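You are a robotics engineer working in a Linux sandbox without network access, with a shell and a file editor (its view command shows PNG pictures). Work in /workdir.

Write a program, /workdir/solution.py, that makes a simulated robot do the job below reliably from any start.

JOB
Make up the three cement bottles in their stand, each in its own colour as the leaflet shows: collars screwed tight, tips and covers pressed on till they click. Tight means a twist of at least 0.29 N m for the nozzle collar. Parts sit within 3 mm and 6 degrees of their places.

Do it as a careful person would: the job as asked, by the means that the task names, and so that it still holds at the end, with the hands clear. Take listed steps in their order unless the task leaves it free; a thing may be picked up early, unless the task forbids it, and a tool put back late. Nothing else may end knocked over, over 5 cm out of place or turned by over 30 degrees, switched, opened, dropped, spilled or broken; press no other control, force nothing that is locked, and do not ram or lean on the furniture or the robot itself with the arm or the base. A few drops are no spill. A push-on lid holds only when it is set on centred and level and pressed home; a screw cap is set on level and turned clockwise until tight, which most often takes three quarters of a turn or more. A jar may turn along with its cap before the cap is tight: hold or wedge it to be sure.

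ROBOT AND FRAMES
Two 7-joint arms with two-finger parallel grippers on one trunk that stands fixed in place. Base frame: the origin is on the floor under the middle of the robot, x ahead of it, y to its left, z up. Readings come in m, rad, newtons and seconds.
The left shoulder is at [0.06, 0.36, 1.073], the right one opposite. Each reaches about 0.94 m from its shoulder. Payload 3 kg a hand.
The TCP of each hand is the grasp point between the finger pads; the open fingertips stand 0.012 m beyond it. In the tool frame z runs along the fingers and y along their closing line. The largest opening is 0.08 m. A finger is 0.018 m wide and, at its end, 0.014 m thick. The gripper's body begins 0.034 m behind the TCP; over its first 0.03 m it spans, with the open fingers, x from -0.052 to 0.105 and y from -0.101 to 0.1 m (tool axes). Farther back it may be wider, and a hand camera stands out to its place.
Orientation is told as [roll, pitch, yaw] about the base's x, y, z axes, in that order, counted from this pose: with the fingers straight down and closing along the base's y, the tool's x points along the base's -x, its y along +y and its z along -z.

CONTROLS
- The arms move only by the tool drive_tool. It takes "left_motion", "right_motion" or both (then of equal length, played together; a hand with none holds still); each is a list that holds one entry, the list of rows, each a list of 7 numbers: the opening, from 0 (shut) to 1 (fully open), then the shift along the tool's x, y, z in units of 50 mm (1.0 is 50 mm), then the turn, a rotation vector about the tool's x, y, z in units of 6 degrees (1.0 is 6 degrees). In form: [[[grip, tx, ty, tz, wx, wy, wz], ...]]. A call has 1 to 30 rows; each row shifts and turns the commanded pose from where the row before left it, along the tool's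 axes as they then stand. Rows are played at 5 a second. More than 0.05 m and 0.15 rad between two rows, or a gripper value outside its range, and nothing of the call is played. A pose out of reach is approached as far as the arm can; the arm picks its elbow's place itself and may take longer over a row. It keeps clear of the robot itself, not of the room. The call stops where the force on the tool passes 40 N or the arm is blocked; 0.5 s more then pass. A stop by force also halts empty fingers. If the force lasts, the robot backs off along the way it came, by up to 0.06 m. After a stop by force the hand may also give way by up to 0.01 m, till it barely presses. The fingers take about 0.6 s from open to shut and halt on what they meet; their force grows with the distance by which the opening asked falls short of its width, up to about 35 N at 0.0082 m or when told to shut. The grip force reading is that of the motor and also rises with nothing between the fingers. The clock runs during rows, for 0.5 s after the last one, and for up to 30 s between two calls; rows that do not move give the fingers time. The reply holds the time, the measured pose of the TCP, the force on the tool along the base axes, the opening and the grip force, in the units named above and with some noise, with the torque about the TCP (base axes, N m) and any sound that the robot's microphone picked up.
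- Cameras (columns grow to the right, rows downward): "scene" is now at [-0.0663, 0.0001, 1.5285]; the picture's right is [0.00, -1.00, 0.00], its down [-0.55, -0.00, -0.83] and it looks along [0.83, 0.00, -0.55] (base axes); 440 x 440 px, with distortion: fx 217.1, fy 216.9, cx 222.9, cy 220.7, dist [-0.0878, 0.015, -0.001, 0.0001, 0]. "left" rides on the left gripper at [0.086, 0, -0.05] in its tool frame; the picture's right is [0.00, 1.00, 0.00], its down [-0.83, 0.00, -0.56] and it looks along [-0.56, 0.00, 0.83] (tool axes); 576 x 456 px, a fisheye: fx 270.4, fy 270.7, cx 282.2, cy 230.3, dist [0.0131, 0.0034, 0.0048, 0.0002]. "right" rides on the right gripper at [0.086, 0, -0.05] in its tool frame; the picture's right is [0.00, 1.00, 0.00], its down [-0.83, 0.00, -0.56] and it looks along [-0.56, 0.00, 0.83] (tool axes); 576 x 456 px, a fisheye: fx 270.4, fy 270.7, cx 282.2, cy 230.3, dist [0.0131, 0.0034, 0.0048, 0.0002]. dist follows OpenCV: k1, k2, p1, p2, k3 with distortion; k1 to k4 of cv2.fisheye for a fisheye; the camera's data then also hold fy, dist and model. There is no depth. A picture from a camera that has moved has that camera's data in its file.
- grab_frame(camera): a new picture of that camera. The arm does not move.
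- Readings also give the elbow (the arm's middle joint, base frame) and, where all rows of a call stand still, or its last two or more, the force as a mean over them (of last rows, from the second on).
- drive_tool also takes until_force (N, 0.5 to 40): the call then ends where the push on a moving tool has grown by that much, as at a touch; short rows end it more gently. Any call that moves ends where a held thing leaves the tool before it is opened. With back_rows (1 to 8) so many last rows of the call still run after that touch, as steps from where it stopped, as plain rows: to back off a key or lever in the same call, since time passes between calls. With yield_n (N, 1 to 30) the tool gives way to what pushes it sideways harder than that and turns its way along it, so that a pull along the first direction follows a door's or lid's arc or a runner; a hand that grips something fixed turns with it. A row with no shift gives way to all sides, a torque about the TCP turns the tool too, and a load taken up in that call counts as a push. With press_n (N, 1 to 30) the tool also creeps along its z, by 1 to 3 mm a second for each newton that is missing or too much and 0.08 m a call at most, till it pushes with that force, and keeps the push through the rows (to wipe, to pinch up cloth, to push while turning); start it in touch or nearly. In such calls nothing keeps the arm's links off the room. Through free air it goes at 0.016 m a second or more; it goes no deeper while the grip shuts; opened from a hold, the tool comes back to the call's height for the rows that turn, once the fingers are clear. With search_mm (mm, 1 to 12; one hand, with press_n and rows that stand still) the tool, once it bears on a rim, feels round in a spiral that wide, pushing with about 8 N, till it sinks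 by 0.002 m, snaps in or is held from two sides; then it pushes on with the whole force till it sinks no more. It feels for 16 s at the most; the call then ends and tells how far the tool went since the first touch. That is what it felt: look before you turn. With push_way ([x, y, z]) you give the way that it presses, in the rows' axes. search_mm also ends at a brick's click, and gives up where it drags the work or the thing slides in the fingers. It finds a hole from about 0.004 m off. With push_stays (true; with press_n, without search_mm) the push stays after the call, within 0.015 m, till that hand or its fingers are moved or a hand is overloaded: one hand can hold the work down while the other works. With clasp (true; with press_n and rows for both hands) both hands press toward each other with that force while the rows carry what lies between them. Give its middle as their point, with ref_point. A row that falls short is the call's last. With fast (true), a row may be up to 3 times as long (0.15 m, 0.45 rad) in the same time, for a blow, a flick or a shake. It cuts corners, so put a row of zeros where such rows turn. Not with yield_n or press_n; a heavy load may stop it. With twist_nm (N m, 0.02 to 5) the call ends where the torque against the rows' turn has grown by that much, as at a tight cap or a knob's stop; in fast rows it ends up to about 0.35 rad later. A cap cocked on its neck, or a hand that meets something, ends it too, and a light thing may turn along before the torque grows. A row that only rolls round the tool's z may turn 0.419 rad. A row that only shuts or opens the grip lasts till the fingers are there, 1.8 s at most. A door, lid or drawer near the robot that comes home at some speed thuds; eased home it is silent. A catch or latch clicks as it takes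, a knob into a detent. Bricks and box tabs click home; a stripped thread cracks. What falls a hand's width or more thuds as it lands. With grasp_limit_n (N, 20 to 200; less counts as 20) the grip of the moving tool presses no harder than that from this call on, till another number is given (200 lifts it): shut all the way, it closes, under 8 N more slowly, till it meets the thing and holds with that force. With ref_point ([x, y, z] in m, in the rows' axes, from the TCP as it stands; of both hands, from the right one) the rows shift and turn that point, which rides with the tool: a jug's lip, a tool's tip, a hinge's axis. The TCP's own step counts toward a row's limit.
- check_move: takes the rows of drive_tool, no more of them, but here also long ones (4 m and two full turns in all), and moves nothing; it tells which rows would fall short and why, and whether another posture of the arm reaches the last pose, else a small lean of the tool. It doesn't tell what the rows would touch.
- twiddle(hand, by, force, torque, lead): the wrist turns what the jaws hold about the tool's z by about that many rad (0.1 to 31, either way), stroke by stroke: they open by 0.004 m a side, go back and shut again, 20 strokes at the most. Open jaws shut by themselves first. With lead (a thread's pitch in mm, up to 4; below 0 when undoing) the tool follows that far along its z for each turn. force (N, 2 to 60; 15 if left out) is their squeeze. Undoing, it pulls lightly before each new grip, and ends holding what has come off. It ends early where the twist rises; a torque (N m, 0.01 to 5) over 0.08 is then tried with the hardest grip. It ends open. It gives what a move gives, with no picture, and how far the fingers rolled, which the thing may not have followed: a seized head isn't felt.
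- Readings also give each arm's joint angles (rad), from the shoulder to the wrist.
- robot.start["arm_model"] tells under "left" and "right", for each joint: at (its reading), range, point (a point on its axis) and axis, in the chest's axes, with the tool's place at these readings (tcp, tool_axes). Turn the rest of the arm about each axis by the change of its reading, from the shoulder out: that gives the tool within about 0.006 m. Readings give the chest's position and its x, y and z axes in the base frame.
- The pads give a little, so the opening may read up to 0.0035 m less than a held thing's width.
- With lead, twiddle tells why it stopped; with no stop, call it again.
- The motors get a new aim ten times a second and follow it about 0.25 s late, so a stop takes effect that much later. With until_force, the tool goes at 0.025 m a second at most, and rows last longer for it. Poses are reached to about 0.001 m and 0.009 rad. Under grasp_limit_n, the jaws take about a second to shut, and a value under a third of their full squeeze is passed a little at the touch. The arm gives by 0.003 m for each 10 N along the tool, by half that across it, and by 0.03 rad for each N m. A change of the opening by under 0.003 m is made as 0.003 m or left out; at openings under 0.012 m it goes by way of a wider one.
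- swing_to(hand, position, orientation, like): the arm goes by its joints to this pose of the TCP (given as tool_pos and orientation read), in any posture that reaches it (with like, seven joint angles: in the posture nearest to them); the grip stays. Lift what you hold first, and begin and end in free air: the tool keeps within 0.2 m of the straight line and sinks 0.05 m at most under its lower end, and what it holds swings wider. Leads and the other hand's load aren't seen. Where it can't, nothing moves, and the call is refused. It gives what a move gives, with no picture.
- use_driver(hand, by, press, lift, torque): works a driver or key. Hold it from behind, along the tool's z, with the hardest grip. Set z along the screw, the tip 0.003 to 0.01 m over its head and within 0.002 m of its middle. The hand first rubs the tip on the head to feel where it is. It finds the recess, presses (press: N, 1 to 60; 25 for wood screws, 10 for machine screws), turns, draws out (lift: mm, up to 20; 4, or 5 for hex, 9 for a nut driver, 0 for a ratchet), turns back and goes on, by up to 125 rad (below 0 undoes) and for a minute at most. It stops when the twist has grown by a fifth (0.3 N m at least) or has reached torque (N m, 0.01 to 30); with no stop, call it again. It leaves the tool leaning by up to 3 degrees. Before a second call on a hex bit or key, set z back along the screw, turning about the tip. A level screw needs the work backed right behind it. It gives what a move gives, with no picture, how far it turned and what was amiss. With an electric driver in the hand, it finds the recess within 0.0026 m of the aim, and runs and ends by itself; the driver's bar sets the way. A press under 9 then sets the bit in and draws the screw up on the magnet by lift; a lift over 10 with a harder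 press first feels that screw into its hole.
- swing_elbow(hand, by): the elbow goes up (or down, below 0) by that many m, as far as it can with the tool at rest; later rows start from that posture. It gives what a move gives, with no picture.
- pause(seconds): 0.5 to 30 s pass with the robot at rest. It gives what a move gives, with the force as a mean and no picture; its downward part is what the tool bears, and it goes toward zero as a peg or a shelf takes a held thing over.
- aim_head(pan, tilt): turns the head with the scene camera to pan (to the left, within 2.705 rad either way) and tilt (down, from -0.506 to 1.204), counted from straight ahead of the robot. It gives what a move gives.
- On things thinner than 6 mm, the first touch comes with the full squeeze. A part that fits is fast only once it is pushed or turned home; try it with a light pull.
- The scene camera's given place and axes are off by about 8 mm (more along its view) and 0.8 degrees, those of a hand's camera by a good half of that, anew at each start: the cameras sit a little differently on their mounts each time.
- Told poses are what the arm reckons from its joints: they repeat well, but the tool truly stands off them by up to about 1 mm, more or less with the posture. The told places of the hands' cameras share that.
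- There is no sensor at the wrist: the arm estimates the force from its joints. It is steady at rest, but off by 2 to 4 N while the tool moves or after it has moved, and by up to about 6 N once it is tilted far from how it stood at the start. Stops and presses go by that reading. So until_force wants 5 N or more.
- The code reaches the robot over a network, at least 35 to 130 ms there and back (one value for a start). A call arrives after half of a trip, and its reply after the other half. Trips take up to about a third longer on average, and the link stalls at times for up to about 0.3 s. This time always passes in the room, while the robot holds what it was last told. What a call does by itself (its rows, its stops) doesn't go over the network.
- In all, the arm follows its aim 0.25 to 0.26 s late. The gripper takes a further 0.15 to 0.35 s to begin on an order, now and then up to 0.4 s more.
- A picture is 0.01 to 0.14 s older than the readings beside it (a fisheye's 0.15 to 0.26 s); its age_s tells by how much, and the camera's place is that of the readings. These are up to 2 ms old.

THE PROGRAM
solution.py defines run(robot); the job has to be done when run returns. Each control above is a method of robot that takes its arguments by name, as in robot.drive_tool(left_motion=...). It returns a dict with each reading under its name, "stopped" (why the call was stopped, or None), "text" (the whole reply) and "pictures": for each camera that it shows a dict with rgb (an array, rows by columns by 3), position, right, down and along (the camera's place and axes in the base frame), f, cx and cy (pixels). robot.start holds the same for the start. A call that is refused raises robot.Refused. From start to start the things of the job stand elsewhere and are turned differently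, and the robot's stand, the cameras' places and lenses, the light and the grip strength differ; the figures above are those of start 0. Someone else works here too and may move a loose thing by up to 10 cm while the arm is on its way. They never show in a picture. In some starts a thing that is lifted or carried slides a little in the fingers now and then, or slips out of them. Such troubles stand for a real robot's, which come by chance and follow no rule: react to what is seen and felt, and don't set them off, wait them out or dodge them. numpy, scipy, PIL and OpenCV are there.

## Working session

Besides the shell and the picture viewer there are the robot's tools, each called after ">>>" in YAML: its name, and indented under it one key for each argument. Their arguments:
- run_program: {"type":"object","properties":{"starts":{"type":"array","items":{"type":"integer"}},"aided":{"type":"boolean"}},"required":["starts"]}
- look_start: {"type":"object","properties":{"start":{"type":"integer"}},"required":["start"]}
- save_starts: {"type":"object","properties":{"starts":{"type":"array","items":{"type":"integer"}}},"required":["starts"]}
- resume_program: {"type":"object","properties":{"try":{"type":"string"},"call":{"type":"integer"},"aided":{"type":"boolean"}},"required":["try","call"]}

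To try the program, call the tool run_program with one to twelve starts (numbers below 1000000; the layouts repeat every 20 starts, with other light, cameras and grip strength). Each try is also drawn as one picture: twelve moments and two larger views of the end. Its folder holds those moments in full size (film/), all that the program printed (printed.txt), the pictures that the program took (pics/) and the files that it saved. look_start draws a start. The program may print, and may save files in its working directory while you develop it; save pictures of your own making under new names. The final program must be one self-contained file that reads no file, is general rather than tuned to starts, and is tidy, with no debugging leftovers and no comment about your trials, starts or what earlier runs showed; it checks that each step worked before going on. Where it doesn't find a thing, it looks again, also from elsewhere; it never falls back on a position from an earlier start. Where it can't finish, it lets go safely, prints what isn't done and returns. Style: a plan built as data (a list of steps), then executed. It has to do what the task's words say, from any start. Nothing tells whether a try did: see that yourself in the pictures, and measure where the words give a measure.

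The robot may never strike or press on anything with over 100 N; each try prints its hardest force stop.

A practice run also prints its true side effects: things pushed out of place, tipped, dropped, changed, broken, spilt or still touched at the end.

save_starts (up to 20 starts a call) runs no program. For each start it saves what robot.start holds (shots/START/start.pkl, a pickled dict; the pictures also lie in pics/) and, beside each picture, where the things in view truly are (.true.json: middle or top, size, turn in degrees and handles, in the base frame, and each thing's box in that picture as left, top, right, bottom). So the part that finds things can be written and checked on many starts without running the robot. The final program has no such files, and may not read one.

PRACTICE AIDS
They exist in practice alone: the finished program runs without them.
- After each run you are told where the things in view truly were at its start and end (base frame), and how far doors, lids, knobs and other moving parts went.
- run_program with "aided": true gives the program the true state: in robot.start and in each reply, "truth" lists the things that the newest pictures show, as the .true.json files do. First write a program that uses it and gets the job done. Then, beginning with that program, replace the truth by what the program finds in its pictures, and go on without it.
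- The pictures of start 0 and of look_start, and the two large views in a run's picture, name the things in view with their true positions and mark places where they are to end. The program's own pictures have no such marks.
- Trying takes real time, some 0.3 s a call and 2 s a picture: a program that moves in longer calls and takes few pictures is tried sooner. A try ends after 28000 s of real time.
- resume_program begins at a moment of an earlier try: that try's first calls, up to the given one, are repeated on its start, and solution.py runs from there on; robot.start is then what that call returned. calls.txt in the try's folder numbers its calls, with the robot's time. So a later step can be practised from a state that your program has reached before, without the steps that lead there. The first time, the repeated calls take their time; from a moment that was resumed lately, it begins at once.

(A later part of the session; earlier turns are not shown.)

```bash
cd /workdir; cat > dev/lib2.py <<'E'
import numpy as np
from scipy.spatial.transform import Rotation as Rot
R0 = np.diag([-1.0, 1.0, -1.0])
UP = np.array([0, 0, 1.0])
def rotv(v): return Rot.from_rotvec(v).as_matrix()
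def rpy(r, p, y): return Rot.from_euler('xyz', [r, p, y]).as_matrix() @ R0
def ori(yaw, tilt=0.0): return rpy(0, tilt, yaw)
D = np.radians
class Arm:
    def __init__(s, rig, side):
        s.g, s.r, s.h = rig, rig.r, side
        s.grip = 0.0 if s.read('gripper_force') > 10 else min(1.0, s.width / 0.08)
        s.anchor()
    def read(s, k): return s.g.last[s.h + '_' + k]
    @property
    def p(s): return np.array(s.read('tool_pos'))
    @property
    def R(s): return rpy(*s.read('orientation'))
    @property
    def F(s): return np.array(s.read('contact_force'))
    @property
    def T(s): return np.array(s.read('wrist_torque'))
    @property
    def q(s): return np.array(s.read('joint angles'))
    @property
    def width(s): return s.read('width')
    def anchor(s): s.ap, s.aR = s.p, s.R
    def path(s, p, R, step, turn):
        p0, Ra = s.ap, s.aR
        rel = Ra.T @ R
        roll = np.arctan2(rel[1, 0] - rel[0, 1], rel[0, 0] + rel[1, 1])
        swing = Rot.from_matrix(rel @ rotv([0, 0, -roll])).as_rotvec()
        sg = 1 if s.h == 'right' else -1
        roll = min((roll + 2 * np.pi * k for k in (-1, 0, 1)), key=lambda r: abs(s.q[6] + sg * r + 0.785))
        n = max(1, int(np.ceil(max(np.linalg.norm(p - p0) / step, np.hypot(np.linalg.norm(swing), roll) / turn))))
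        return [(p0 + (p - p0) * t, Ra @ rotv(swing * t) @ rotv([0, 0, roll * t])) for t in np.arange(1, n + 1) / n]
    def play(s, poses, **kw):
        for i in range(0, len(poses), 30):
            rows = []; first = s.ap
            for p, R in poses[i:i + 30]:
                shift = np.round(s.aR.T @ (p - s.ap), 4)
                turn = np.round(Rot.from_matrix(s.aR.T @ R).as_rotvec() / D(6), 2)
                rows.append([float(v) for v in (s.grip, *shift / 0.05, *turn)])
                s.ap, s.aR = s.ap + s.aR @ shift, s.aR @ rotv(turn * D(6))
            rep = s.g.note(s.r.drive_tool(**{s.h + '_motion': [rows]}, **kw))
            if rep['stopped']:
                s.anchor(); break
        return rep
    def go(s, p, R=None, step=0.04, turn=0.13, **kw):
        p = np.array(p, float); R = s.aR if R is None else R
        rep = s.play(s.path(p, R, step, turn), **kw)
        if not kw and (rep['stopped'] or np.linalg.norm(s.p - p) > 0.004): print('go', s.h, p.round(4), 'err', ((s.p - p) * 1000).round(1), (rep['stopped'] or '')[:90], 'F', s.F)
        return rep
    def by(s, d, **kw): return s.go(s.ap + np.array(d), **kw)
    def settle(s, p, R=None, tol=0.0003, n=4):
        p = np.array(p, float); R = s.aR if R is None else R
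        s.go(p, R)
        for _ in range(n):
            e = p - s.p; w = Rot.from_matrix(R @ s.R.T).as_rotvec()
            if np.linalg.norm(e[:2]) < tol and abs(e[2]) < 2 * tol and np.linalg.norm(w) < 0.01: break
            s.play([(s.ap + 0.8 * e, rotv(0.8 * w) @ s.aR)])
        s.ap, s.aR = p, R
    def jaws(s, width, n=1, **kw):
        s.grip = width / 0.08
        return s.g.note(s.r.drive_tool(**{s.h + '_motion': [[[s.grip, 0, 0, 0, 0, 0, 0]] * n]}, **kw))
    def swing(s, p, R, like=None):
        e = Rot.from_matrix(R @ R0).as_euler('xyz')
        kw = {} if like is None else {'like': [float(v) for v in like]}
        rep = s.g.note(s.r.swing_to(hand=s.h, position=[float(v) for v in p], orientation=[float(v) for v in e], **kw))
        s.anchor(); return rep
    def tell(s, tag, p=None, r=0.03, pat='', cam=None):
        rep = s.g.last
        L = [l for l in rep['text'].split('\n') if not l.startswith(('left', 'right', 'chest', 'head', 'time_s'))]
        T = s.g.near(s.p if p is None else p, r, cam or s.h, pat) if r else []
        print(tag, s.p, 'F', s.F, 'T', s.T, 'w', s.width, '|', '; '.join(f"{t['name'][:8]} {t['centre']} y{t['yaw']} t{t['tilt']}" for t in T), '>>' * bool(L), *[l[:100] for l in L])
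        return T
class Rig:
    def __init__(s, robot):
        s.r = robot; s.last = robot.start
        if 'left_tool_pos' not in s.last: s.last = robot.pause(seconds=0.5)
        s.L, s.R = Arm(s, 'left'), Arm(s, 'right')
    def note(s, rep):
        if 'left_tool_pos' in rep: s.last = rep
        return rep
    def near(s, p, r=0.03, cam='right', pat=''):
        rep = s.r.grab_frame(camera=cam)
        return [t for t in rep['truth'] if np.linalg.norm(np.array(t['centre'])[:2] - np.array(p)[:2]) < r and 'board' not in t['name'] and pat in t['name']]
E
cat dev/lib2.py > solution.py; cat >> solution.py <<'E'
COL = {'blue': (0.83,-0.305,0.13), 'green': (0.83,-0.185,0.055), 'yellow': (0.83,-0.245,-0.02)}
def run(robot):
    g = Rig(robot); L, R = g.L, g.R
    H = np.array([0.65, 0.0])
    for name, (x, y, py) in COL.items():
        R.jaws(0.045)
        Rg = ori(0, -0.12)
        R.go([x, y, 0.83], Rg); R.settle([x, y, 0.77], Rg); R.go([x, y, 0.7425]); R.jaws(0); R.by([0, 0, 0.12])
        R.tell('R holds', pat='collar')
        R.go([*H, 0.86]); R.go([*H, 0.75]); R.go([*H, 0.738], step=0.002, until_force=5); R.tell('down', pat='collar'); R.jaws(0.045); R.by([0, 0, 0.1])
        t = R.tell('released', pat='collar')[0]
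        R.go([0.6, -0.3, 0.9], ori(0))
        L.jaws(0.045)
        c = np.array(t['centre'])
        L.go([c[0], c[1], 0.9], ori(0)); L.settle([c[0], c[1], 0.765], ori(0)); L.go([c[0], c[1], 0.741]); L.jaws(0); L.by([0, 0, 0.13])
        t = L.tell('L holds', pat='collar')[0]
        off = np.array(t['centre']) - L.p
        L.go([0.755, py, 0.87])
        b = np.array(g.near([0.755, py], 0.03, 'left', 'banded')[0]['centre'])
        Rs = ori(D(120))
        L.go([0.755, py, 0.85], Rs)
        off = rotv([0, 0, D(120)]) @ off
        L.settle([b[0] - off[0], b[1] - off[1], 0.83 - off[2]], Rs)
        L.tell('over', pat='collar'); print('  q', L.q, L.g.last["left joints allow a turn about the tool's z of"])
        L.by([0, 0, -0.012], step=0.002, until_force=6); L.tell('touch')
        for k in range(5):
            L.g.note(robot.drive_tool(left_motion=[[[0, 0, 0, 0.002 * 2, 0, 0, 2.0]] * 20], press_n=10)); L.anchor()
            L.tell('stroke %d' % k)
            L.by([0, 0, 0.005], step=0.005); L.tell(' unload', r=0)
            L.jaws(0.04); L.anchor()
            t = g.near([0.755, py], 0.03, 'left', 'collar')
            c = np.array(t[0]['centre'])
            L.go([c[0], c[1], c[2] - 0.002], Rs, turn=0.14)
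            if k < 4:
                L.settle([c[0], c[1], c[2] - 0.002], Rs, n=2); L.jaws(0)
        L.by([0, 0, 0.1]); L.tell('done', [0.755, py]); L.go([0.6, 0.3, 0.93], ori(0))
E
```

```text
(no output)
```

>>> resume_program:
  try: "003_start0"
  call: 34
  aided: true

```text
start 0: the program ran to its end; ended at 308 s after 258 calls; force stops 2, the hardest at 51 N; side effects: none; picture: runs/017_start0/film.png
truly, at the start (base frame, m): blue-banded bottle middle [0.72, 0.385, 0.766], turned -90.0 degrees; green-banded bottle middle [0.81, 0.33, 0.766], turned -90.0 degrees; yellow-banded bottle middle [0.81, 0.435, 0.766], turned -90.0 degrees; nozzle collar middle [0.83, -0.305, 0.743], turned -90.0 degrees; dispensing tip middle [0.75, -0.235, 0.752], turned -90.0 degrees; tip cover middle [0.68, -0.285, 0.75], turned -90.0 degrees; nozzle collar middle [0.83, -0.185, 0.743], turned -90.0 degrees; dispensing tip middle [0.75, -0.285, 0.752], turned -90.0 degrees; tip cover middle [0.68, -0.235, 0.75], turned -90.0 degrees; nozzle collar middle [0.83, -0.245, 0.743], turned -90.0 degrees; dispensing tip middle [0.75, -0.185, 0.752], turned -90.0 degrees; tip cover middle [0.68, -0.185, 0.75], turned -90.0 degrees; bottle stand middle [0.755, 0.055, 0.742], turned -90.0 degrees; cement bottle board middle [0.75, 0.055, 0.73], turned -90.0 degrees
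truly, at the end (base frame, m): blue-banded bottle middle [0.755, 0.131, 0.772], turned -104.0 degrees; green-banded bottle middle [0.756, 0.056, 0.772], turned -112.0 degrees; yellow-banded bottle middle [0.755, -0.02, 0.772], turned -109.0 degrees; nozzle collar middle [0.755, 0.131, 0.822], turned -23.0 degrees; dispensing tip middle [0.75, -0.235, 0.752], turned -90.0 degrees; tip cover middle [0.68, -0.285, 0.75], turned -90.0 degrees; nozzle collar middle [0.756, 0.056, 0.822], turned -58.0 degrees; dispensing tip middle [0.75, -0.285, 0.752], turned -90.0 degrees; tip cover middle [0.68, -0.235, 0.75], turned -90.0 degrees; nozzle collar middle [0.755, -0.02, 0.822], turned -39.0 degrees; dispensing tip middle [0.75, -0.185, 0.752], turned -90.0 degrees; tip cover middle [0.68, -0.185, 0.75], turned -90.0 degrees; bottle stand middle [0.755, 0.055, 0.742], turned -90.0 degrees; cement bottle board middle [0.75, 0.055, 0.73], turned -90.0 degrees
.65, 0.001, 0.874] y-90.0 t2 >> stops so far: 2, the hardest at 51 N
over [ 0.7554 -0.0204  0.8274] F [-0.8 -1.5  2.3] T [ 0.15  0.11 -0.08] w 0.0256 | nozzle c [0.756, -0.02, 0.83] y30.0 t1 >> stops so far: 2, the hardest at 51 N
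  q [ 0.091  1.417  1.082  0.782 -1.105  1.354 -3.402] [0.175, -5.585]
touch [ 0.7549 -0.0203  0.8207] F [-3.3 -1.1  3.2] T [ 0.02 -0.1   0.02] w 0.0256 | yellow-b [0.756, -0.02, 0.772] y-90.0 t1; nozzle c [0.755, -0.021, 0.823] y30.0 t1 >> stops so far: 2, the hardest at 51 N stopped in row 6 (left hand): the force on the tool changed by as much as was asked; the commanded p
stroke 0 [ 0.7553 -0.0199  0.8203] F [-2.9 -1.   8.1] T [0.06 0.32 0.03] w 0.0256 | yellow-b [0.756, -0.02, 0.772] y-91.0 t1; nozzle c [0.755, -0.02, 0.823] y17.0 t1 >> stops so far: 2, the hardest at 51 N
 unload [ 0.7552 -0.0195  0.8217] F [-3.1 -2.2  0. ] T [ 0.12  0.13 -0.21] w 0.0256 |  >> stops so far: 2, the hardest at 51 N
stroke 1 [ 0.7553 -0.0202  0.8199] F [-3.5 -1.4  7.4] T [ 0.14 -0.13 -0.09] w 0.0248 | yellow-b [0.756, -0.02, 0.772] y-96.0 t0; nozzle c [0.756, -0.02, 0.822] y2.0 t0 >> stops so far: 2, the hardest at 51 N
 unload [ 0.755  -0.0204  0.8224] F [-1.3  0.6  0.5] T [-0.2  -0.11 -0.18] w 0.0248 |  >> stops so far: 2, the hardest at 51 N
stroke 2 [ 0.7565 -0.0196  0.8211] F [-2.3  1.6  8. ] T [-0.06 -0.25 -0.09] w 0.0256 | yellow-b [0.756, -0.021, 0.772] y-98.0 t1; nozzle c [0.757, -0.021, 0.823] y-12.0 t1 >> stops so far: 2, the hardest at 51 N
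 unload [ 0.756  -0.0196  0.8234] F [-2.1 -3.2  1.8] T [ 0.38 -0.13 -0.24] w 0.0256 |  >> stops so far: 2, the hardest at 51 N
stroke 3 [ 0.7555 -0.0202  0.8202] F [-1.3  0.7  7.1] T [-0.03  0.12 -0.04] w 0.0248 | yellow-b [0.755, -0.02, 0.772] y-102.0 t1; nozzle c [0.756, -0.02, 0.822] y-26.0 t1 >> stops so far: 2, the hardest at 51 N
 unload [ 0.7548 -0.0204  0.8222] F [ 1.4 -0.4  1.2] T [ 0.16  0.22 -0.1 ] w 0.0248 |  >> stops so far: 2, the hardest at 51 N
stroke 4 [ 0.7554 -0.0198  0.8195] F [-2.1 -2.3  7.6] T [ 0.3  -0.01 -0.02] w 0.0252 | yellow-b [0.755, -0.02, 0.772] y-109.0 t0; nozzle c [0.756, -0.02, 0.822] y-39.0 t0 >> stops so far: 2, the hardest at 51 N
 unload [ 0.7556 -0.0198  0.8217] F [-1.  -2.1  0.6] T [ 0.22  0.06 -0.19] w 0.0252 |  >> stops so far: 2, the hardest at 51 N
done [ 0.7546 -0.0202  0.9199] F [-3.5 -0.8  1.1] T [ 0.1  -0.26 -0.22] w 0.0404 | yellow-b [0.755, -0.02, 0.772] y-109.0 t0; nozzle c [0.755, -0.02, 0.822] y-39.0 t0 >> stops so far: 2, the hardest at 51 N
```

```bash
cd /workdir; cut -c1-260 runs/017_start0/printed.txt | head -42
```

```text
R holds [ 0.8309 -0.3052  0.8623] F [ 0.1 -3.  -0.9] T [ 0.06  0.14 -0.15] w 0.0256 | nozzle c [0.83, -0.306, 0.862] y-90.0 t2 
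down [ 6.498e-01 -6.000e-04  7.444e-01] F [-1.7 -2.7  1.5] T [ 0.02  0.27 -0.03] w 0.0252 | nozzle c [0.649, -0.001, 0.743] y-64.0 t1 >> stopped in row 6 (right hand): the force on the tool changed by as much as was asked; the commanded 
released [ 6.495e-01 -7.000e-04  8.442e-01] F [ 0.3 -1.4 -0.6] T [-0.14  0.21  0.16] w 0.0452 | nozzle c [0.649, -0.001, 0.743] y-64.0 t0 
go left [ 0.649 -0.001  0.741] err [-1.2  0.1 -1.1] stopped in row 1 (left hand): the force on the tool passed its limit at 40 N (the readings F [-2.5 -0.4  7.2]
L holds [ 6.478e-01 -3.000e-04  8.698e-01] F [ 0.3 -0.3  1.3] T [ 0.1   0.08 -0.05] w 0.0256 | nozzle c [0.649, 0.0, 0.874] y-65.0 t2 >> stops so far: 1, the hardest at 40 N
over [0.7552 0.1291 0.8259] F [-0.3 -0.7  2.5] T [-0.01 -0.04 -0.02] w 0.0256 | nozzle c [0.755, 0.13, 0.83] y55.0 t2 >> stops so far: 1, the hardest at 40 N
  q [-0.178  1.037  0.709  1.342 -0.717  1.026 -3.529] [0.175, -6.283]
touch [0.7559 0.1289 0.8189] F [-0.5 -1.   3.6] T [ 0.24 -0.13 -0.05] w 0.0256 | blue-ban [0.755, 0.13, 0.772] y-90.0 t1; nozzle c [0.756, 0.13, 0.823] y55.0 t1 >> stops so far: 1, the hardest at 40 N stopped in row 7 (left hand): the force on the tool changed
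stroke 0 [0.752  0.1342 0.8146] F [ 0.8 -2.   5.7] T [ 0.15  0.09 -0.11] w 0.0256 | blue-ban [0.754, 0.132, 0.773] y-92.0 t4; nozzle c [0.752, 0.134, 0.823] y42.0 t3 >> stops so far: 2, the hardest at 51 N stopped in row 3 (left hand): the force on the tool pa
 unload [0.7519 0.1343 0.8176] F [-1.3 -0.8  1.8] T [ 0.12 -0.09 -0.14] w 0.0256 |  >> stops so far: 2, the hardest at 51 N
stroke 1 [0.7547 0.1302 0.8214] F [-1.8  0.   8.9] T [-0.05  0.05 -0.04] w 0.0248 | blue-ban [0.755, 0.13, 0.772] y-98.0 t0; nozzle c [0.755, 0.129, 0.822] y25.0 t0 >> stops so far: 2, the hardest at 51 N
 unload [0.7544 0.1306 0.8225] F [-0.8 -1.9 -0.5] T [-0.08 -0.04 -0.1 ] w 0.0248 |  >> stops so far: 2, the hardest at 51 N
stroke 2 [0.7539 0.1302 0.8208] F [-2.3 -2.  10.6] T [ 0.12  0.01 -0.15] w 0.0252 | blue-ban [0.755, 0.13, 0.772] y-100.0 t0; nozzle c [0.754, 0.131, 0.822] y9.0 t0 >> stops so far: 2, the hardest at 51 N
go left [0.7539 0.1302 0.8258] err [-0.4  0.  -4. ]  F [-0.1 -0.6  2.1]
 unload [0.7535 0.1302 0.8218] F [-0.1 -0.6  2.1] T [0.06 0.05 0.02] w 0.0252 |  >> stops so far: 2, the hardest at 51 N
stroke 3 [0.7556 0.1314 0.8208] F [-4.3 -0.5 11.2] T [ 0.11 -0.04  0.01] w 0.0252 | blue-ban [0.756, 0.131, 0.772] y-102.0 t1; nozzle c [0.756, 0.131, 0.822] y-6.0 t0 >> stops so far: 2, the hardest at 51 N
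go left [0.7556 0.1314 0.8258] err [-0.7 -0.2 -4.9]  F [-1.1 -1.2  2.5]
 unload [0.7549 0.1312 0.8209] F [-1.1 -1.2  2.5] T [ 0.02  0.06 -0.01] w 0.0252 |  >> stops so far: 2, the hardest at 51 N
stroke 4 [0.7547 0.1304 0.8204] F [-1.   0.4  7.6] T [ 0.18 -0.19  0.06] w 0.0252 | blue-ban [0.755, 0.131, 0.772] y-104.0 t0; nozzle c [0.755, 0.13, 0.822] y-23.0 t0 >> stops so far: 2, the hardest at 51 N
go left [0.7547 0.1304 0.8254] err [-0.5  0.7 -4. ]  F [-2.1 -1.7  0.1]
 unload [0.7542 0.1311 0.8214] F [-2.1 -1.7  0.1] T [ 0.13  0.03 -0.06] w 0.0252 |  >> stops so far: 2, the hardest at 51 N
done [0.7541 0.1315 0.9205] F [-1.5 -0.6  1.2] T [ 0.15 -0.1  -0.08] w 0.0404 | blue-ban [0.754, 0.131, 0.772] y-104.0 t0; nozzle c [0.754, 0.131, 0.822] y-23.0 t0 >> stops so far: 2, the hardest at 51 N
R holds [ 0.8295 -0.1853  0.8618] F [ 0.2 -0.8 -1.5] T [-0.2   0.39 -0.04] w 0.0256 | nozzle c [0.83, -0.186, 0.864] y-90.0 t3 >> stops so far: 2, the hardest at 51 N
down [ 6.500e-01 -2.000e-04  7.411e-01] F [ 1.  -1.4  1.7] T [-0.21  0.24 -0.14] w 0.0256 | nozzle c [0.65, -0.001, 0.744] y-90.0 t3 >> stops so far: 2, the hardest at 51 N stopped in row 7 (right hand): the force on the tool changed by as much as was asked; t
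released [ 6.494e-01 -8.000e-04  8.408e-01] F [0.5 0.1 0.9] T [-0.08  0.23  0.07] w 0.0448 | nozzle c [0.65, 0.0, 0.743] y-90.0 t0 >> stops so far: 2, the hardest at 51 N
L holds [ 6.492e-01 -1.000e-04  8.708e-01] F [ 0.1 -1.2  0.7] T [ 0.14  0.25 -0.07] w 0.0256 | nozzle c [0.651, 0.0, 0.874] y-90.0 t0 >> stops so far: 2, the hardest at 51 N
over [0.7558 0.0533 0.8265] F [-1.  -0.7  0.6] T [ 0.21  0.06 -0.05] w 0.0256 | nozzle c [0.755, 0.054, 0.83] y30.0 t1 >> stops so far: 2, the hardest at 51 N
  q [-0.208  1.412  1.23   1.112 -1.269  1.346 -3.346] [0.175, -5.585]
touch [0.7556 0.0533 0.8211] F [-1.8 -1.3  2. ] T [ 0.11  0.04 -0.23] w 0.0256 | green-ba [0.756, 0.055, 0.774] y-90.0 t0; nozzle c [0.755, 0.054, 0.824] y30.0 t0; bottle s [0.755, 0.055, 0.742] y-90.0 t0 >> stops so far: 2, the hardest at 51 N stopped in row 
stroke 0 [0.7552 0.0533 0.8194] F [-1.9 -0.3  4.7] T [0.02 0.   0.02] w 0.0256 | green-ba [0.756, 0.054, 0.772] y-97.0 t0; nozzle c [0.755, 0.055, 0.823] y13.0 t1; bottle s [0.755, 0.055, 0.742] y-90.0 t0 >> stops so far: 2, the hardest at 51 N
 unload [0.7554 0.0533 0.8229] F [-1.5 -0.9  0.7] T [ 0.1   0.1  -0.32] w 0.0256 |  >> stops so far: 2, the hardest at 51 N
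stroke 1 [0.7549 0.0545 0.8207] F [-2.  -1.1  7.6] T [-0.03  0.13 -0.16] w 0.0248 | green-ba [0.755, 0.054, 0.772] y-101.0 t0; nozzle c [0.755, 0.054, 0.822] y-5.0 t0; bottle s [0.755, 0.055, 0.742] y-90.0 t0 >> stops so far: 2, the hardest at 51 N
 unload [0.7549 0.055  0.822 ] F [-0.6  0.   2.5] T [-0.03  0.12 -0.19] w 0.0248 |  >> stops so far: 2, the hardest at 51 N
stroke 2 [0.7565 0.0546 0.8204] F [-3.6  0.6 10.5] T [ 0.09  0.13 -0.05] w 0.0252 | green-ba [0.756, 0.055, 0.772] y-103.0 t1; nozzle c [0.757, 0.055, 0.822] y-22.0 t1; bottle s [0.755, 0.055, 0.742] y-90.0 t0 >> stops so far: 2, the hardest at 51 N
go left [0.7565 0.0546 0.8254] err [-0.1  0.7 -4.6]  F [-1.6 -1.7  2.6]
 unload [0.7564 0.0553 0.8208] F [-1.6 -1.7  2.6] T [ 0.08 -0.04 -0.05] w 0.0252 |  >> stops so far: 2, the hardest at 51 N
stroke 3 [0.7554 0.0549 0.8208] F [-1.6  0.7  8.5] T [-0.08  0.21 -0.07] w 0.0252 | green-ba [0.756, 0.055, 0.772] y-108.0 t0; nozzle c [0.755, 0.055, 0.822] y-40.0 t0; bottle s [0.755, 0.055, 0.742] y-90.0 t0 >> stops so far: 2, the hardest at 51 N
go left [0.7554 0.0549 0.8258] err [-0.3  0.9 -4. ]  F [-1.5 -2.   2.2]
 unload [0.7551 0.0558 0.8218] F [-1.5 -2.   2.2] T [-0.05 -0.07 -0.24] w 0.0252 |  >> stops so far: 2, the hardest at 51 N
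stroke 4 [0.7561 0.0557 0.8197] F [-3.6 -1.8  8.2] T [ 0.19  0.   -0.04] w 0.0252 | green-ba [0.756, 0.056, 0.772] y-112.0 t1; nozzle c [0.756, 0.056, 0.822] y-58.0 t0; bottle s [0.755, 0.055, 0.742] y-90.0 t0 >> stops so far: 2, the hardest at 51 N
go left [0.7561 0.0557 0.8247] err [-0.1  0.  -4. ]  F [-1.8 -1.   1.1]
 unload [0.756  0.0557 0.8207] F [-1.8 -1.   1.1] T [ 0.28 -0.03 -0.02] w 0.0252 |  >> stops so far: 2, the hardest at 51 N
```

View /workdir/runs/017_start0/film.png

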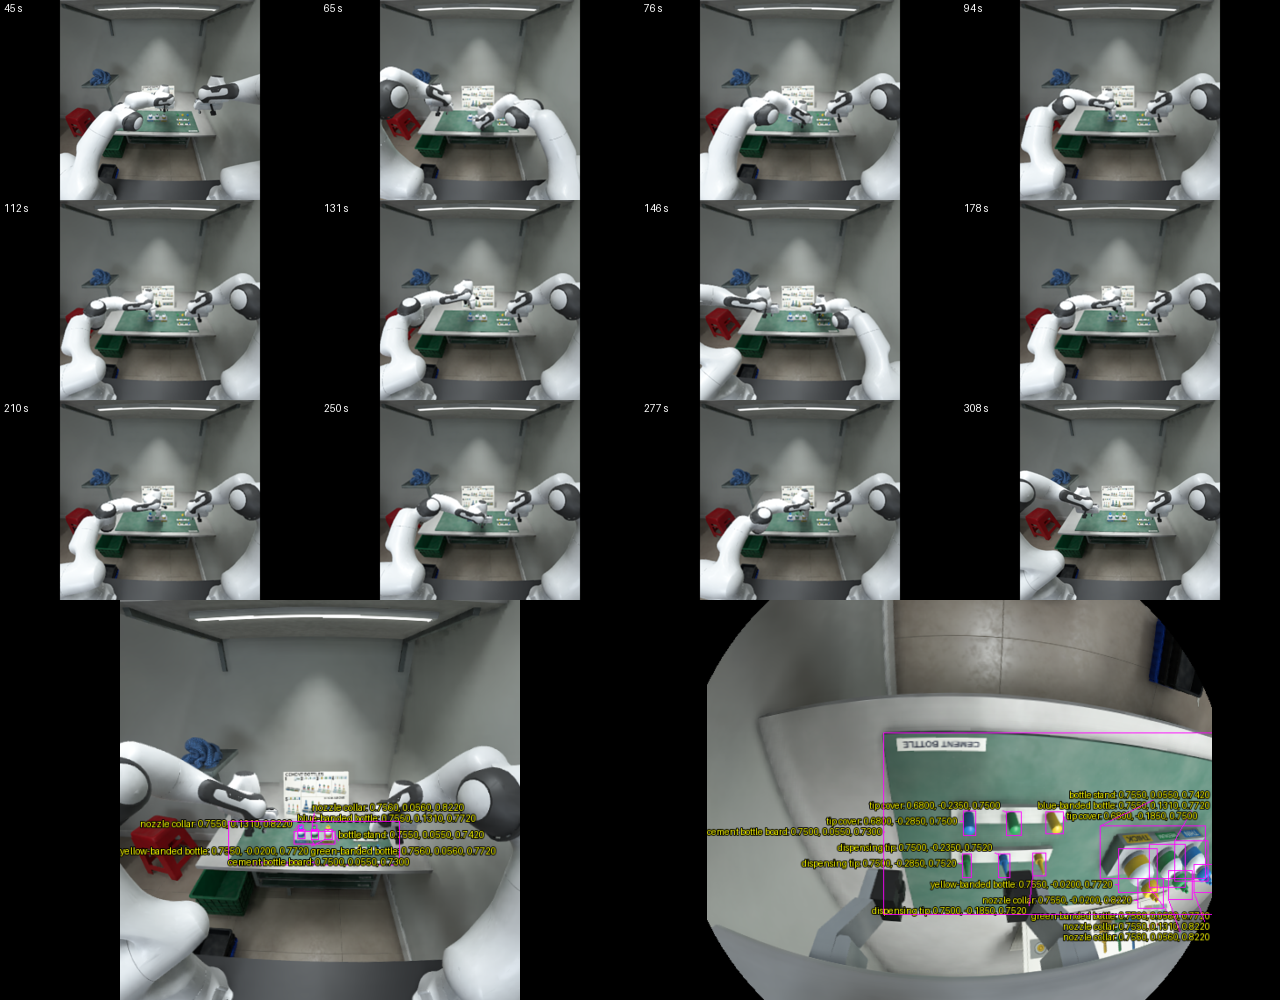

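```bash
cd /workdir; cat dev/lib2.py > solution.py; cat >> solution.py <<'E'
COL = {'blue': (0.83,-0.305,0.13), 'green': (0.83,-0.185,0.055), 'yellow': (0.83,-0.245,-0.02)}
def run(robot):
    g = Rig(robot); L, R = g.L, g.R
    H = np.array([0.65, 0.0])
    for name, (x, y, py) in COL.items():
        R.jaws(0.045)
        Rg = ori(0, -0.12)
        R.go([x, y, 0.83], Rg); R.settle([x, y, 0.76], Rg); R.go([x, y, 0.7435], step=0.005); R.jaws(0); R.by([0, 0, 0.12])
        R.go([*H, 0.86]); R.go([*H, 0.75]); R.go([*H, 0.738], step=0.002, until_force=5); R.jaws(0.045); R.by([0, 0, 0.1])
        t = R.tell('released', pat='collar')[0]
        R.go([0.6, -0.3, 0.9], ori(0))
        L.jaws(0.045)
        c = np.array(t['centre'])
        L.go([c[0], c[1], 0.9], ori(0)); L.settle([c[0], c[1], 0.76], ori(0)); L.go([c[0], c[1], 0.7425], step=0.005); L.jaws(0); L.by([0, 0, 0.13])
        t = L.tell('L holds', pat='collar')[0]
        off = np.array(t['centre']) - L.p
        L.go([0.755, py, 0.87])
        b = np.array(g.near([0.755, py], 0.03, 'left', 'banded')[0]['centre'])
        Rs = ori(D(50))
        L.go([0.755, py, 0.85], Rs)
        off = rotv([0, 0, D(50)]) @ off
        L.settle([b[0] - off[0], b[1] - off[1], 0.83 - off[2]], Rs)
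        L.tell('over', pat='collar'); print('  q', L.q, L.g.last["left joints allow a turn about the tool's z of"], L.read('elbow'))
        L.by([0, 0, -0.012], step=0.002, until_force=6); L.tell('touch', r=0)
        for k in range(4):
            L.g.note(robot.drive_tool(left_motion=[[[0, 0, 0, 0.002, 0, 0, 2.0]] * 24], press_n=10)); L.anchor()
            L.tell('stroke %d' % k)
            L.by([0, 0, 0.006], step=0.003)
            L.jaws(0.04); L.anchor()
            t = g.near([0.755, py], 0.03, 'left', 'collar')
            c = np.array(t[0]['centre'])
            if k < 3:
                L.play([(np.array([c[0], c[1], c[2] - 0.002]), L.aR @ rotv([0, 0, -D(12) * (i + 1)])) for i in range(1)])
                L.play([(np.array([c[0], c[1], c[2] - 0.002]), L.aR @ rotv([0, 0, -D(23) * (i + 1)])) for i in range(12)], fast=True)
                L.settle([c[0], c[1], c[2] - 0.002], Rs, n=2); L.jaws(0)
        L.by([0, 0, 0.1]); L.tell('done', [0.755, py]); print(L.q, L.read('elbow')); L.go([0.6, 0.3, 0.93], ori(0))
E
```

```text
(no output)
```

>>> resume_program:
  try: "003_start0"
  call: 34
  aided: true

```text
start 0: the program crashed; ended at 97 s after 39 calls; force stops 0; side effects: none; picture: runs/018_start0/film.png
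truly, at the start (base frame, m): blue-banded bottle middle [0.72, 0.385, 0.766], turned -90.0 degrees; green-banded bottle middle [0.81, 0.33, 0.766], turned -90.0 degrees; yellow-banded bottle middle [0.81, 0.435, 0.766], turned -90.0 degrees; nozzle collar middle [0.83, -0.305, 0.743], turned -90.0 degrees; dispensing tip middle [0.75, -0.235, 0.752], turned -90.0 degrees; tip cover middle [0.68, -0.285, 0.75], turned -90.0 degrees; nozzle collar middle [0.83, -0.185, 0.743], turned -90.0 degrees; dispensing tip middle [0.75, -0.285, 0.752], turned -90.0 degrees; tip cover middle [0.68, -0.235, 0.75], turned -90.0 degrees; nozzle collar middle [0.83, -0.245, 0.743], turned -90.0 degrees; dispensing tip middle [0.75, -0.185, 0.752], turned -90.0 degrees; tip cover middle [0.68, -0.185, 0.75], turned -90.0 degrees; bottle stand middle [0.755, 0.055, 0.742], turned -90.0 degrees; cement bottle board middle [0.75, 0.055, 0.73], turned -90.0 degrees
truly, at the end (base frame, m): blue-banded bottle middle [0.756, 0.131, 0.772], turned -97.0 degrees; green-banded bottle middle [0.755, 0.055, 0.772], turned -90.0 degrees; yellow-banded bottle middle [0.755, -0.02, 0.772], turned -90.0 degrees; nozzle collar middle [0.756, 0.131, 0.821], turned 33.0 degrees; dispensing tip middle [0.75, -0.235, 0.752], turned -90.0 degrees; tip cover middle [0.68, -0.285, 0.75], turned -90.0 degrees; dispensing tip middle [0.75, -0.285, 0.752], turned -90.0 degrees; tip cover middle [0.68, -0.235, 0.75], turned -90.0 degrees; nozzle collar middle [0.83, -0.245, 0.743], turned -90.0 degrees; dispensing tip middle [0.75, -0.185, 0.752], turned -90.0 degrees; tip cover middle [0.68, -0.185, 0.75], turned -90.0 degrees; bottle stand middle [0.755, 0.055, 0.742], turned -90.0 degrees; cement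 bottle board middle [0.75, 0.055, 0.73], turned -90.0 degrees; leaflet middle [1.051, 0.056, 0.853], turned -87.0 degrees
released [6.507e-01 3.000e-04 8.413e-01] F [ 1.3 -0.9  0.2] T [-0.12  0.39  0.08] w 0.0448 | nozzle c [0.651, 0.001, 0.743] y-89.0 t0 
L holds [0.6512 0.0015 0.8724] F [-0.8 -1.5  1.2] T [ 0.28 -0.02 -0.18] w 0.0256 | nozzle c [0.651, 0.002, 0.874] y-89.0 t1 
over [0.7557 0.1296 0.8278] F [-1.6 -1.4  2.7] T [0.13 0.   0.07] w 0.0256 | nozzle c [0.756, 0.129, 0.829] y-39.0 t1 
  q [ 0.387  0.874 -0.087  1.382  0.082  0.89   1.152] [5.236, -1.222] [0.3361, 0.255, 1.213]
touch [0.7554 0.1299 0.8219] F [-1.4 -0.6  3.6] T [ 0.25  0.28 -0.06] w 0.0256 |  >> stopped in row 7 (left hand): the force on the tool changed by as much as was asked; the commanded p
stroke 0 [0.7555 0.1292 0.8197] F [-3.2 -0.3 10.4] T [ 0.05  0.24 -0.01] w 0.0256 | blue-ban [0.756, 0.13, 0.772] y-97.0 t1; nozzle c [0.756, 0.129, 0.821] y33.0 t1 
go left [0.7555 0.1292 0.8257] err [-0.2  0.2 -5. ]  F [-1.8 -1.3  1.5]
Traceback (most recent call last):
  File "solution.py", line 120, in run
    L.play([(np.array([c[0], c[1], c[2] - 0.002]), L.aR @ rotv([0, 0, -D(12) * (i + 1)])) for i in range(1)])
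    ~~~~~~^^^^^^^^^^^^^^^^^^^^^^^^^^^^^^^^^^^^^^^^^^^^^^^^^^^^^^^^^^^^^^^^^^^^^^^^^^^^^^^^^^^^^^^^^^^^^^^^^^^
  File "solution.py", line 45, in play
    rep = s.g.note(s.r.drive_tool(**{s.h + '_motion': [rows]}, **kw))
                   ~~~~~~~~~~~~~~^^^^^^^^^^^^^^^^^^^^^^^^^^^^^^^^^^^
Refused: row 1 steps farther than a row can; nothing moved
```

```bash
cd /workdir; cut -c1-240 runs/018_start0/printed.txt | head -22; tail -3 runs/018_start0/calls.txt
```

```text
released [6.507e-01 3.000e-04 8.413e-01] F [ 1.3 -0.9  0.2] T [-0.12  0.39  0.08] w 0.0448 | nozzle c [0.651, 0.001, 0.743] y-89.0 t0 
L holds [0.6512 0.0015 0.8724] F [-0.8 -1.5  1.2] T [ 0.28 -0.02 -0.18] w 0.0256 | nozzle c [0.651, 0.002, 0.874] y-89.0 t1 
over [0.7557 0.1296 0.8278] F [-1.6 -1.4  2.7] T [0.13 0.   0.07] w 0.0256 | nozzle c [0.756, 0.129, 0.829] y-39.0 t1 
  q [ 0.387  0.874 -0.087  1.382  0.082  0.89   1.152] [5.236, -1.222] [0.3361, 0.255, 1.213]
touch [0.7554 0.1299 0.8219] F [-1.4 -0.6  3.6] T [ 0.25  0.28 -0.06] w 0.0256 |  >> stopped in row 7 (left hand): the force on the tool changed by as much as was asked; the commanded p
stroke 0 [0.7555 0.1292 0.8197] F [-3.2 -0.3 10.4] T [ 0.05  0.24 -0.01] w 0.0256 | blue-ban [0.756, 0.13, 0.772] y-97.0 t1; nozzle c [0.756, 0.129, 0.821] y33.0 t1 
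go left [0.7555 0.1292 0.8257] err [-0.2  0.2 -5. ]  F [-1.8 -1.3  1.5]
Traceback (most recent call last):
  File "solution.py", line 120, in run
    L.play([(np.array([c[0], c[1], c[2] - 0.002]), L.aR @ rotv([0, 0, -D(12) * (i + 1)])) for i in range(1)])
    ~~~~~~^^^^^^^^^^^^^^^^^^^^^^^^^^^^^^^^^^^^^^^^^^^^^^^^^^^^^^^^^^^^^^^^^^^^^^^^^^^^^^^^^^^^^^^^^^^^^^^^^^^
  File "solution.py", line 45, in play
    rep = s.g.note(s.r.drive_tool(**{s.h + '_motion': [rows]}, **kw))
                   ~~~~~~~~~~~~~~^^^^^^^^^^^^^^^^^^^^^^^^^^^^^^^^^^^
70 95.3 s drive_tool
71 96.4 s drive_tool
72 96.5 s grab_frame
```

```bash
cd /workdir; python3 - <<'E'
s=open('dev/lib2.py').read()
s=s.replace("    def by(s, d, **kw)", """    def roll(s, angle, per=0.4, **kw):
        n = int(np.ceil(abs(angle) / per))
        return s.play([(s.ap, s.aR @ rotv([0, 0, angle * (i + 1) / n])) for i in range(n)], **kw)
    def by(s, d, **kw)""")
s=s.replace("import numpy as np\n","import numpy as np\nnp.set_printoptions(suppress=True, precision=4, linewidth=200)\n",1)
open('dev/lib2.py','w').write(s)
t=open('solution.py').read()
t=t[t.index("COL = {"):]
a=t.index("                L.play([(np.array([c[0], c[1], c[2] - 0.002]), L.aR @ rotv([0, 0, -D(12)")
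b=t.index("                L.settle([c[0], c[1], c[2] - 0.002], Rs, n=2)")
t=t[:a]+"                L.roll(-D(288))\n"+t[b:]
open('solution.py','w').write(s+t)
E
```

```text
(no output)
```

>>> resume_program:
  try: "003_start0"
  call: 34
  aided: true

```text
start 0: the program ran to its end; ended at 347 s after 219 calls; force stops 0; side effects: none; picture: runs/019_start0/film.png
truly, at the start (base frame, m): blue-banded bottle middle [0.72, 0.385, 0.766], turned -90.0 degrees; green-banded bottle middle [0.81, 0.33, 0.766], turned -90.0 degrees; yellow-banded bottle middle [0.81, 0.435, 0.766], turned -90.0 degrees; nozzle collar middle [0.83, -0.305, 0.743], turned -90.0 degrees; dispensing tip middle [0.75, -0.235, 0.752], turned -90.0 degrees; tip cover middle [0.68, -0.285, 0.75], turned -90.0 degrees; nozzle collar middle [0.83, -0.185, 0.743], turned -90.0 degrees; dispensing tip middle [0.75, -0.285, 0.752], turned -90.0 degrees; tip cover middle [0.68, -0.235, 0.75], turned -90.0 degrees; nozzle collar middle [0.83, -0.245, 0.743], turned -90.0 degrees; dispensing tip middle [0.75, -0.185, 0.752], turned -90.0 degrees; tip cover middle [0.68, -0.185, 0.75], turned -90.0 degrees; bottle stand middle [0.755, 0.055, 0.742], turned -90.0 degrees; cement bottle board middle [0.75, 0.055, 0.73], turned -90.0 degrees
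truly, at the end (base frame, m): blue-banded bottle middle [0.757, 0.129, 0.772], turned -134.0 degrees; green-banded bottle middle [0.756, 0.055, 0.772], turned 176.0 degrees; yellow-banded bottle middle [0.756, -0.02, 0.772], turned 176.0 degrees; nozzle collar middle [0.757, 0.129, 0.817], turned -89.0 degrees; dispensing tip middle [0.75, -0.235, 0.752], turned -90.0 degrees; tip cover middle [0.68, -0.285, 0.75], turned -90.0 degrees; nozzle collar middle [0.756, 0.055, 0.815], turned -112.0 degrees; dispensing tip middle [0.75, -0.285, 0.752], turned -90.0 degrees; tip cover middle [0.68, -0.235, 0.75], turned -90.0 degrees; nozzle collar middle [0.756, -0.02, 0.815], turned -137.0 degrees; dispensing tip middle [0.75, -0.185, 0.752], turned -90.0 degrees; tip cover middle [0.68, -0.185, 0.75], turned -90.0 degrees; bottle stand middle [0.756, 0.055, 0.742], turned -90.0 degrees; cement bottle board middle [0.75, 0.055, 0.73], turned -90.0 degrees
r [-0.1  0.4 -5.3]  F [-2.1  0.3  0.7]
stroke 3 [0.7568 0.0548 0.8123] F [-3.5 -0.9 12.5] T [ 0.19  0.19 -0.05] w 0.0252 | green-ba [0.757, 0.056, 0.772] y176.0 t0; nozzle c [0.757, 0.056, 0.815] y-112.0 t0; bottle s [0.756, 0.055, 0.742] y-90.0 t0 
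go left [0.7568 0.0548 0.8183] err [-1.   0.  -5.5]  F [-1.  -0.6  2.9]
done [0.7556 0.0555 0.9123] F [-1.9 -1.4  3.3] T [ 0.01 -0.2  -0.06] w 0.0404 | green-ba [0.756, 0.056, 0.772] y176.0 t0; nozzle c [0.756, 0.056, 0.815] y-112.0 t0; bottle s [0.756, 0.055, 0.742] y-90.0 t0 
[-0.028  0.988  0.721  1.166 -0.627  1.201 -3.468] [0.3593, 0.3139, 1.195]
released [ 0.6492 -0.0006  0.8477] F [ 1.9 -1.8 -0.6] T [-0.08  0.37 -0.14] w 0.0448 | nozzle c [0.649, -0.003, 0.743] y-116.0 t0 
L holds [ 0.6485 -0.0036  0.8724] F [-0.4 -1.   2.1] T [ 0.05  0.11 -0.16] w 0.0256 | nozzle c [0.649, -0.004, 0.874] y-116.0 t3 
over [ 0.7553 -0.0204  0.8285] F [-0.7 -1.3  1.4] T [ 0.13 -0.03 -0.01] w 0.0256 | nozzle c [0.756, -0.021, 0.83] y-66.0 t3 
  q [ 0.485  1.154  0.031  0.86  -0.03   1.127  1.386] [5.236, -0.698] [0.3441, 0.2069, 1.126]
touch [ 0.7558 -0.021   0.8216] F [-0.8 -0.4  2.7] T [ 0.08  0.11 -0.06] w 0.0256 |  >> stopped in row 7 (left hand): the force on the tool changed by as much as was asked; the commanded p
stroke 0 [ 0.7561 -0.0203  0.8191] F [-1.8 -1.3 10.3] T [ 0.32 -0.21 -0.07] w 0.0256 | yellow-b [0.756, -0.02, 0.772] y-102.0 t1; nozzle c [0.756, -0.02, 0.821] y6.0 t1 
go left [ 0.7561 -0.0203  0.8251] err [-0.5 -0.2 -5.6]  F [ 0.4 -0.3  3.6]
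stroke 1 [ 0.7563 -0.0209  0.8171] F [-3.8 -0.7 10.9] T [ 0.23 -0.08 -0.27] w 0.0248 | yellow-b [0.757, -0.021, 0.772] y-111.0 t0; nozzle c [0.757, -0.021, 0.819] y78.0 t0 
go left [ 0.7563 -0.0209  0.8231] err [-0.8  0.2 -6. ]  F [ 0.7 -1.2  1.6]
stroke 2 [ 0.7558 -0.0209  0.8146] F [0.1 0.2 8.9] T [0.27 0.05 0.02] w 0.0256 | yellow-b [0.756, -0.021, 0.772] y-118.0 t0; nozzle c [0.756, -0.021, 0.817] y150.0 t0 
go left [ 0.7558 -0.0209  0.8206] err [-0.3  0.  -5.8]  F [ 1.  -0.4  3. ]
stroke 3 [ 0.7571 -0.0212  0.8132] F [-4.   2.4  8.6] T [ 0.25 -0.07  0.08] w 0.0252 | yellow-b [0.757, -0.02, 0.772] y176.0 t1; nozzle c [0.757, -0.021, 0.815] y-137.0 t1 
go left [ 0.7571 -0.0212  0.8192] err [-0.2 -0.1 -5.8]  F [-1.2 -0.3  3.2]
done [ 0.7568 -0.0217  0.9136] F [-1.3 -2.2  1.7] T [ 0.22 -0.03 -0.05] w 0.04 | yellow-b [0.756, -0.02, 0.772] y176.0 t0; nozzle c [0.756, -0.02, 0.815] y-137.0 t0 
[ 0.253  1.114  0.552  0.819 -0.51   1.307 -3.492] [0.3539, 0.2389, 1.1492]
```

```bash
cd /workdir; cut -c1-240 runs/019_start0/printed.txt | head -28; tail -3 runs/019_start0/calls.txt
```

```text
released [ 0.6494 -0.0007  0.8433] F [-0.1 -1.7  0.8] T [ 0.06  0.11 -0.06] w 0.0452 | nozzle c [0.65, 0.0, 0.743] y-66.0 t0 
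L holds [0.6498 0.0009 0.8719] F [-1.1 -0.8  2.6] T [ 0.08 -0.12 -0.02] w 0.0256 | nozzle c [0.649, 0.002, 0.875] y-67.0 t4 
over [0.7557 0.1298 0.8271] F [-1.7 -0.1  2. ] T [ 0.   -0.03  0.03] w 0.0256 | nozzle c [0.755, 0.129, 0.83] y-17.0 t4 
  q [ 0.386  0.873 -0.087  1.388  0.086  0.88   1.15 ] [5.236, -1.222] [0.336, 0.2559, 1.2128]
touch [0.7565 0.1295 0.823 ] F [-1.  -2.   2.5] T [ 0.28 -0.04 -0.01] w 0.0256 |  >> stopped in row 6 (left hand): the force on the tool changed by as much as was asked; the commanded p
stroke 0 [0.7574 0.1293 0.824 ] F [ 1.9 -3.1 10.7] T [ 0.04  0.11 -0.01] w 0.0256 | blue-ban [0.752, 0.131, 0.774] y-115.0 t8; nozzle c [0.758, 0.128, 0.827] y55.0 t4 
go left [0.7574 0.1293 0.83  ] err [-2.3  0.5 -7.3]  F [-0.6 -2.8  0.7]
stroke 1 [0.757  0.1296 0.8182] F [-3.9 -0.6 10.1] T [ 0.18  0.09 -0.08] w 0.0252 | blue-ban [0.757, 0.13, 0.772] y-123.0 t1; nozzle c [0.757, 0.13, 0.821] y127.0 t1 
go left [0.757  0.1296 0.8242] err [-0.2  0.2 -5.1]  F [-0.5 -1.6  1.2]
stroke 2 [0.7565 0.1291 0.817 ] F [-2.6  0.2  9.6] T [ 0.13  0.22 -0.06] w 0.0248 | blue-ban [0.757, 0.129, 0.772] y-129.0 t0; nozzle c [0.757, 0.129, 0.819] y-161.0 t0 
go left [0.7565 0.1291 0.823 ] err [-0.4  0.1 -5.4]  F [-1.7 -0.6  2.5]
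stroke 3 [0.7567 0.1287 0.8143] F [-3.2  0.7 11.3] T [0.05 0.08 0.12] w 0.0256 | blue-ban [0.757, 0.129, 0.772] y-134.0 t0; nozzle c [0.757, 0.129, 0.817] y-89.0 t0 
go left [0.7567 0.1287 0.8203] err [-0.4  0.3 -4.9]  F [-1.1 -0.6  1.9]
done [0.7559 0.1293 0.9152] F [-0.8 -2.1  0.6] T [ 0.21 -0.07 -0.03] w 0.0404 | blue-ban [0.756, 0.13, 0.772] y-134.0 t0; nozzle c [0.756, 0.13, 0.817] y-89.0 t0 
[-0.199  0.897  0.75   1.347 -0.63   1.138 -3.527] [0.35, 0.3609, 1.2232]
released [ 0.6494 -0.0004  0.8428] F [ 0.2 -2.2 -0.2] T [0.03 0.06 0.03] w 0.0448 | nozzle c [0.649, 0.0, 0.743] y-90.0 t0 
L holds [0.6484 0.0001 0.8724] F [-1.1 -1.9  1.9] T [ 0.09 -0.06 -0.19] w 0.0256 | nozzle c [0.649, 0.0, 0.874] y-90.0 t2 
over [0.7547 0.0543 0.8279] F [-1.8 -0.1  2.6] T [ 0.05 -0.1  -0.04] w 0.0256 | nozzle c [0.755, 0.055, 0.83] y-40.0 t2 
  q [ 0.372  0.974  0.063  1.196 -0.056  0.977  1.306] [5.236, -0.873] [0.3452, 0.2431, 1.1829]
touch [0.7543 0.0552 0.8213] F [-1.4 -0.4  3.4] T [ 0.19  0.12 -0.1 ] w 0.0256 |  >> stopped in row 7 (left hand): the force on the tool changed by as much as was asked; the commanded p
stroke 0 [0.7553 0.0541 0.8192] F [-0.7 -1.3 10.3] T [0.08 0.25 0.01] w 0.0256 | green-ba [0.756, 0.055, 0.772] y-104.0 t1; nozzle c [0.755, 0.054, 0.821] y32.0 t2; bottle s [0.756, 0.055, 0.742] y-90.0 t0 
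go left [0.7553 0.0541 0.8252] err [-0.5  0.4 -5.5]  F [-3.  -1.6  2.1]
stroke 1 [0.7565 0.0556 0.8167] F [-3.3 -0.8  7.5] T [ 0.17  0.14 -0.03] w 0.0248 | green-ba [0.757, 0.056, 0.772] y-111.0 t0; nozzle c [0.757, 0.056, 0.819] y103.0 t0; bottle s [0.756, 0.055, 0.742] y-90.0 t0 
stroke 2 [0.7562 0.0549 0.8152] F [-2.  -0.8  9.9] T [ 0.02 -0.07 -0.15] w 0.0252 | green-ba [0.756, 0.055, 0.772] y-119.0 t0; nozzle c [0.756, 0.055, 0.817] y176.0 t1; bottle s [0.756, 0.055, 0.742] y-90.0 t0 
go left [0.7562 0.0549 0.8212] err [-0.1  0.4 -5.3]  F [-2.1  0.3  0.7]
stroke 3 [0.7568 0.0548 0.8123] F [-3.5 -0.9 12.5] T [ 0.19  0.19 -0.05] w 0.0252 | green-ba [0.757, 0.056, 0.772] y176.0 t0; nozzle c [0.757, 0.056, 0.815] y-112.0 t0; bottle s [0.756, 0.055, 0.742] y-90.0 t0 
go left [0.7568 0.0548 0.8183] err [-1.   0.  -5.5]  F [-1.  -0.6  2.9]
done [0.7556 0.0555 0.9123] F [-1.9 -1.4  3.3] T [ 0.01 -0.2  -0.06] w 0.0404 | green-ba [0.756, 0.056, 0.772] y176.0 t0; nozzle c [0.756, 0.056, 0.815] y-112.0 t0; bottle s [0.756, 0.055, 0.742] y-90.0 t0 
251 338.5 s grab_frame
252 345.1 s drive_tool
253 346.8 s drive_tool
```

```bash
cd /workdir; cat dev/lib2.py > solution.py; cat >> solution.py <<'E'
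def run(robot):
    g = Rig(robot); L, R = g.L, g.R
    print(robot.start['arm_model']['right']['range'])
    R.jaws(0.058); L.jaws(0.04)
    R.go([0.6, -0.25, 1.0], ori(0))
    Rl = ori(np.pi, D(87))
    rep = R.swing([0.66, -0.02, 0.92], Rl, like=[0.55,1.0,0.02,1.59,-2.47,1.0,-0.35])
    print(R.q, R.read('elbow'), rep['stopped'])
    robot.grab_frame(camera='scene')
    b = np.array(R.tell('front', [0.755, -0.02], pat='banded')[0]['centre'])
    R.go([0.68, b[1], 0.80], Rl); print(R.q, R.read('elbow')); R.tell('low', r=0)
    R.settle([0.70, b[1], 0.783], Rl); R.tell('low', [0.755, -0.02]);print(R.q, R.read('elbow'))
    R.go([b[0] - 0.008, b[1], 0.783], step=0.005, until_force=8); R.settle([b[0] - 0.008, b[1], 0.783], Rl); R.tell('at', [0.755, -0.02]); print(R.q, R.read('elbow'))
    R.jaws(0); R.tell('held', [0.755, -0.02])
    robot.grab_frame(camera='scene')
    Rs = ori(D(40))
    L.go([0.755, -0.02, 0.95], Rs)
    c = np.array(g.near([0.755, -0.02], 0.03, 'left', 'collar')[0]['centre'])
    L.go([c[0], c[1], 0.90], Rs); L.settle([c[0], c[1], 0.87], Rs); 
    L.go([c[0], c[1], c[2] - 0.001], step=0.005, until_force=8); L.tell('L at'); L.settle([c[0], c[1], c[2] - 0.001], Rs)
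    robot.grab_frame(camera='scene'); robot.grab_frame(camera='right')
    L.jaws(0); L.tell('L grips')
    for k in range(8):
        L.roll(D(2)); 
        print(k, 'yaw', L.read('orientation'), np.degrees(np.arctan2(-L.aR[1,0], -L.aR[0,0])).round(1), 'TL', L.T, 'TR', R.T, 'FL', L.F, 'FR', R.F, [(t['name'][:6], t['yaw']) for t in g.near([0.755, -0.02], 0.03, 'left')], [l for l in g.last['text'].split('\n') if 'heard' in l])
E
```

```text
(no output)
```

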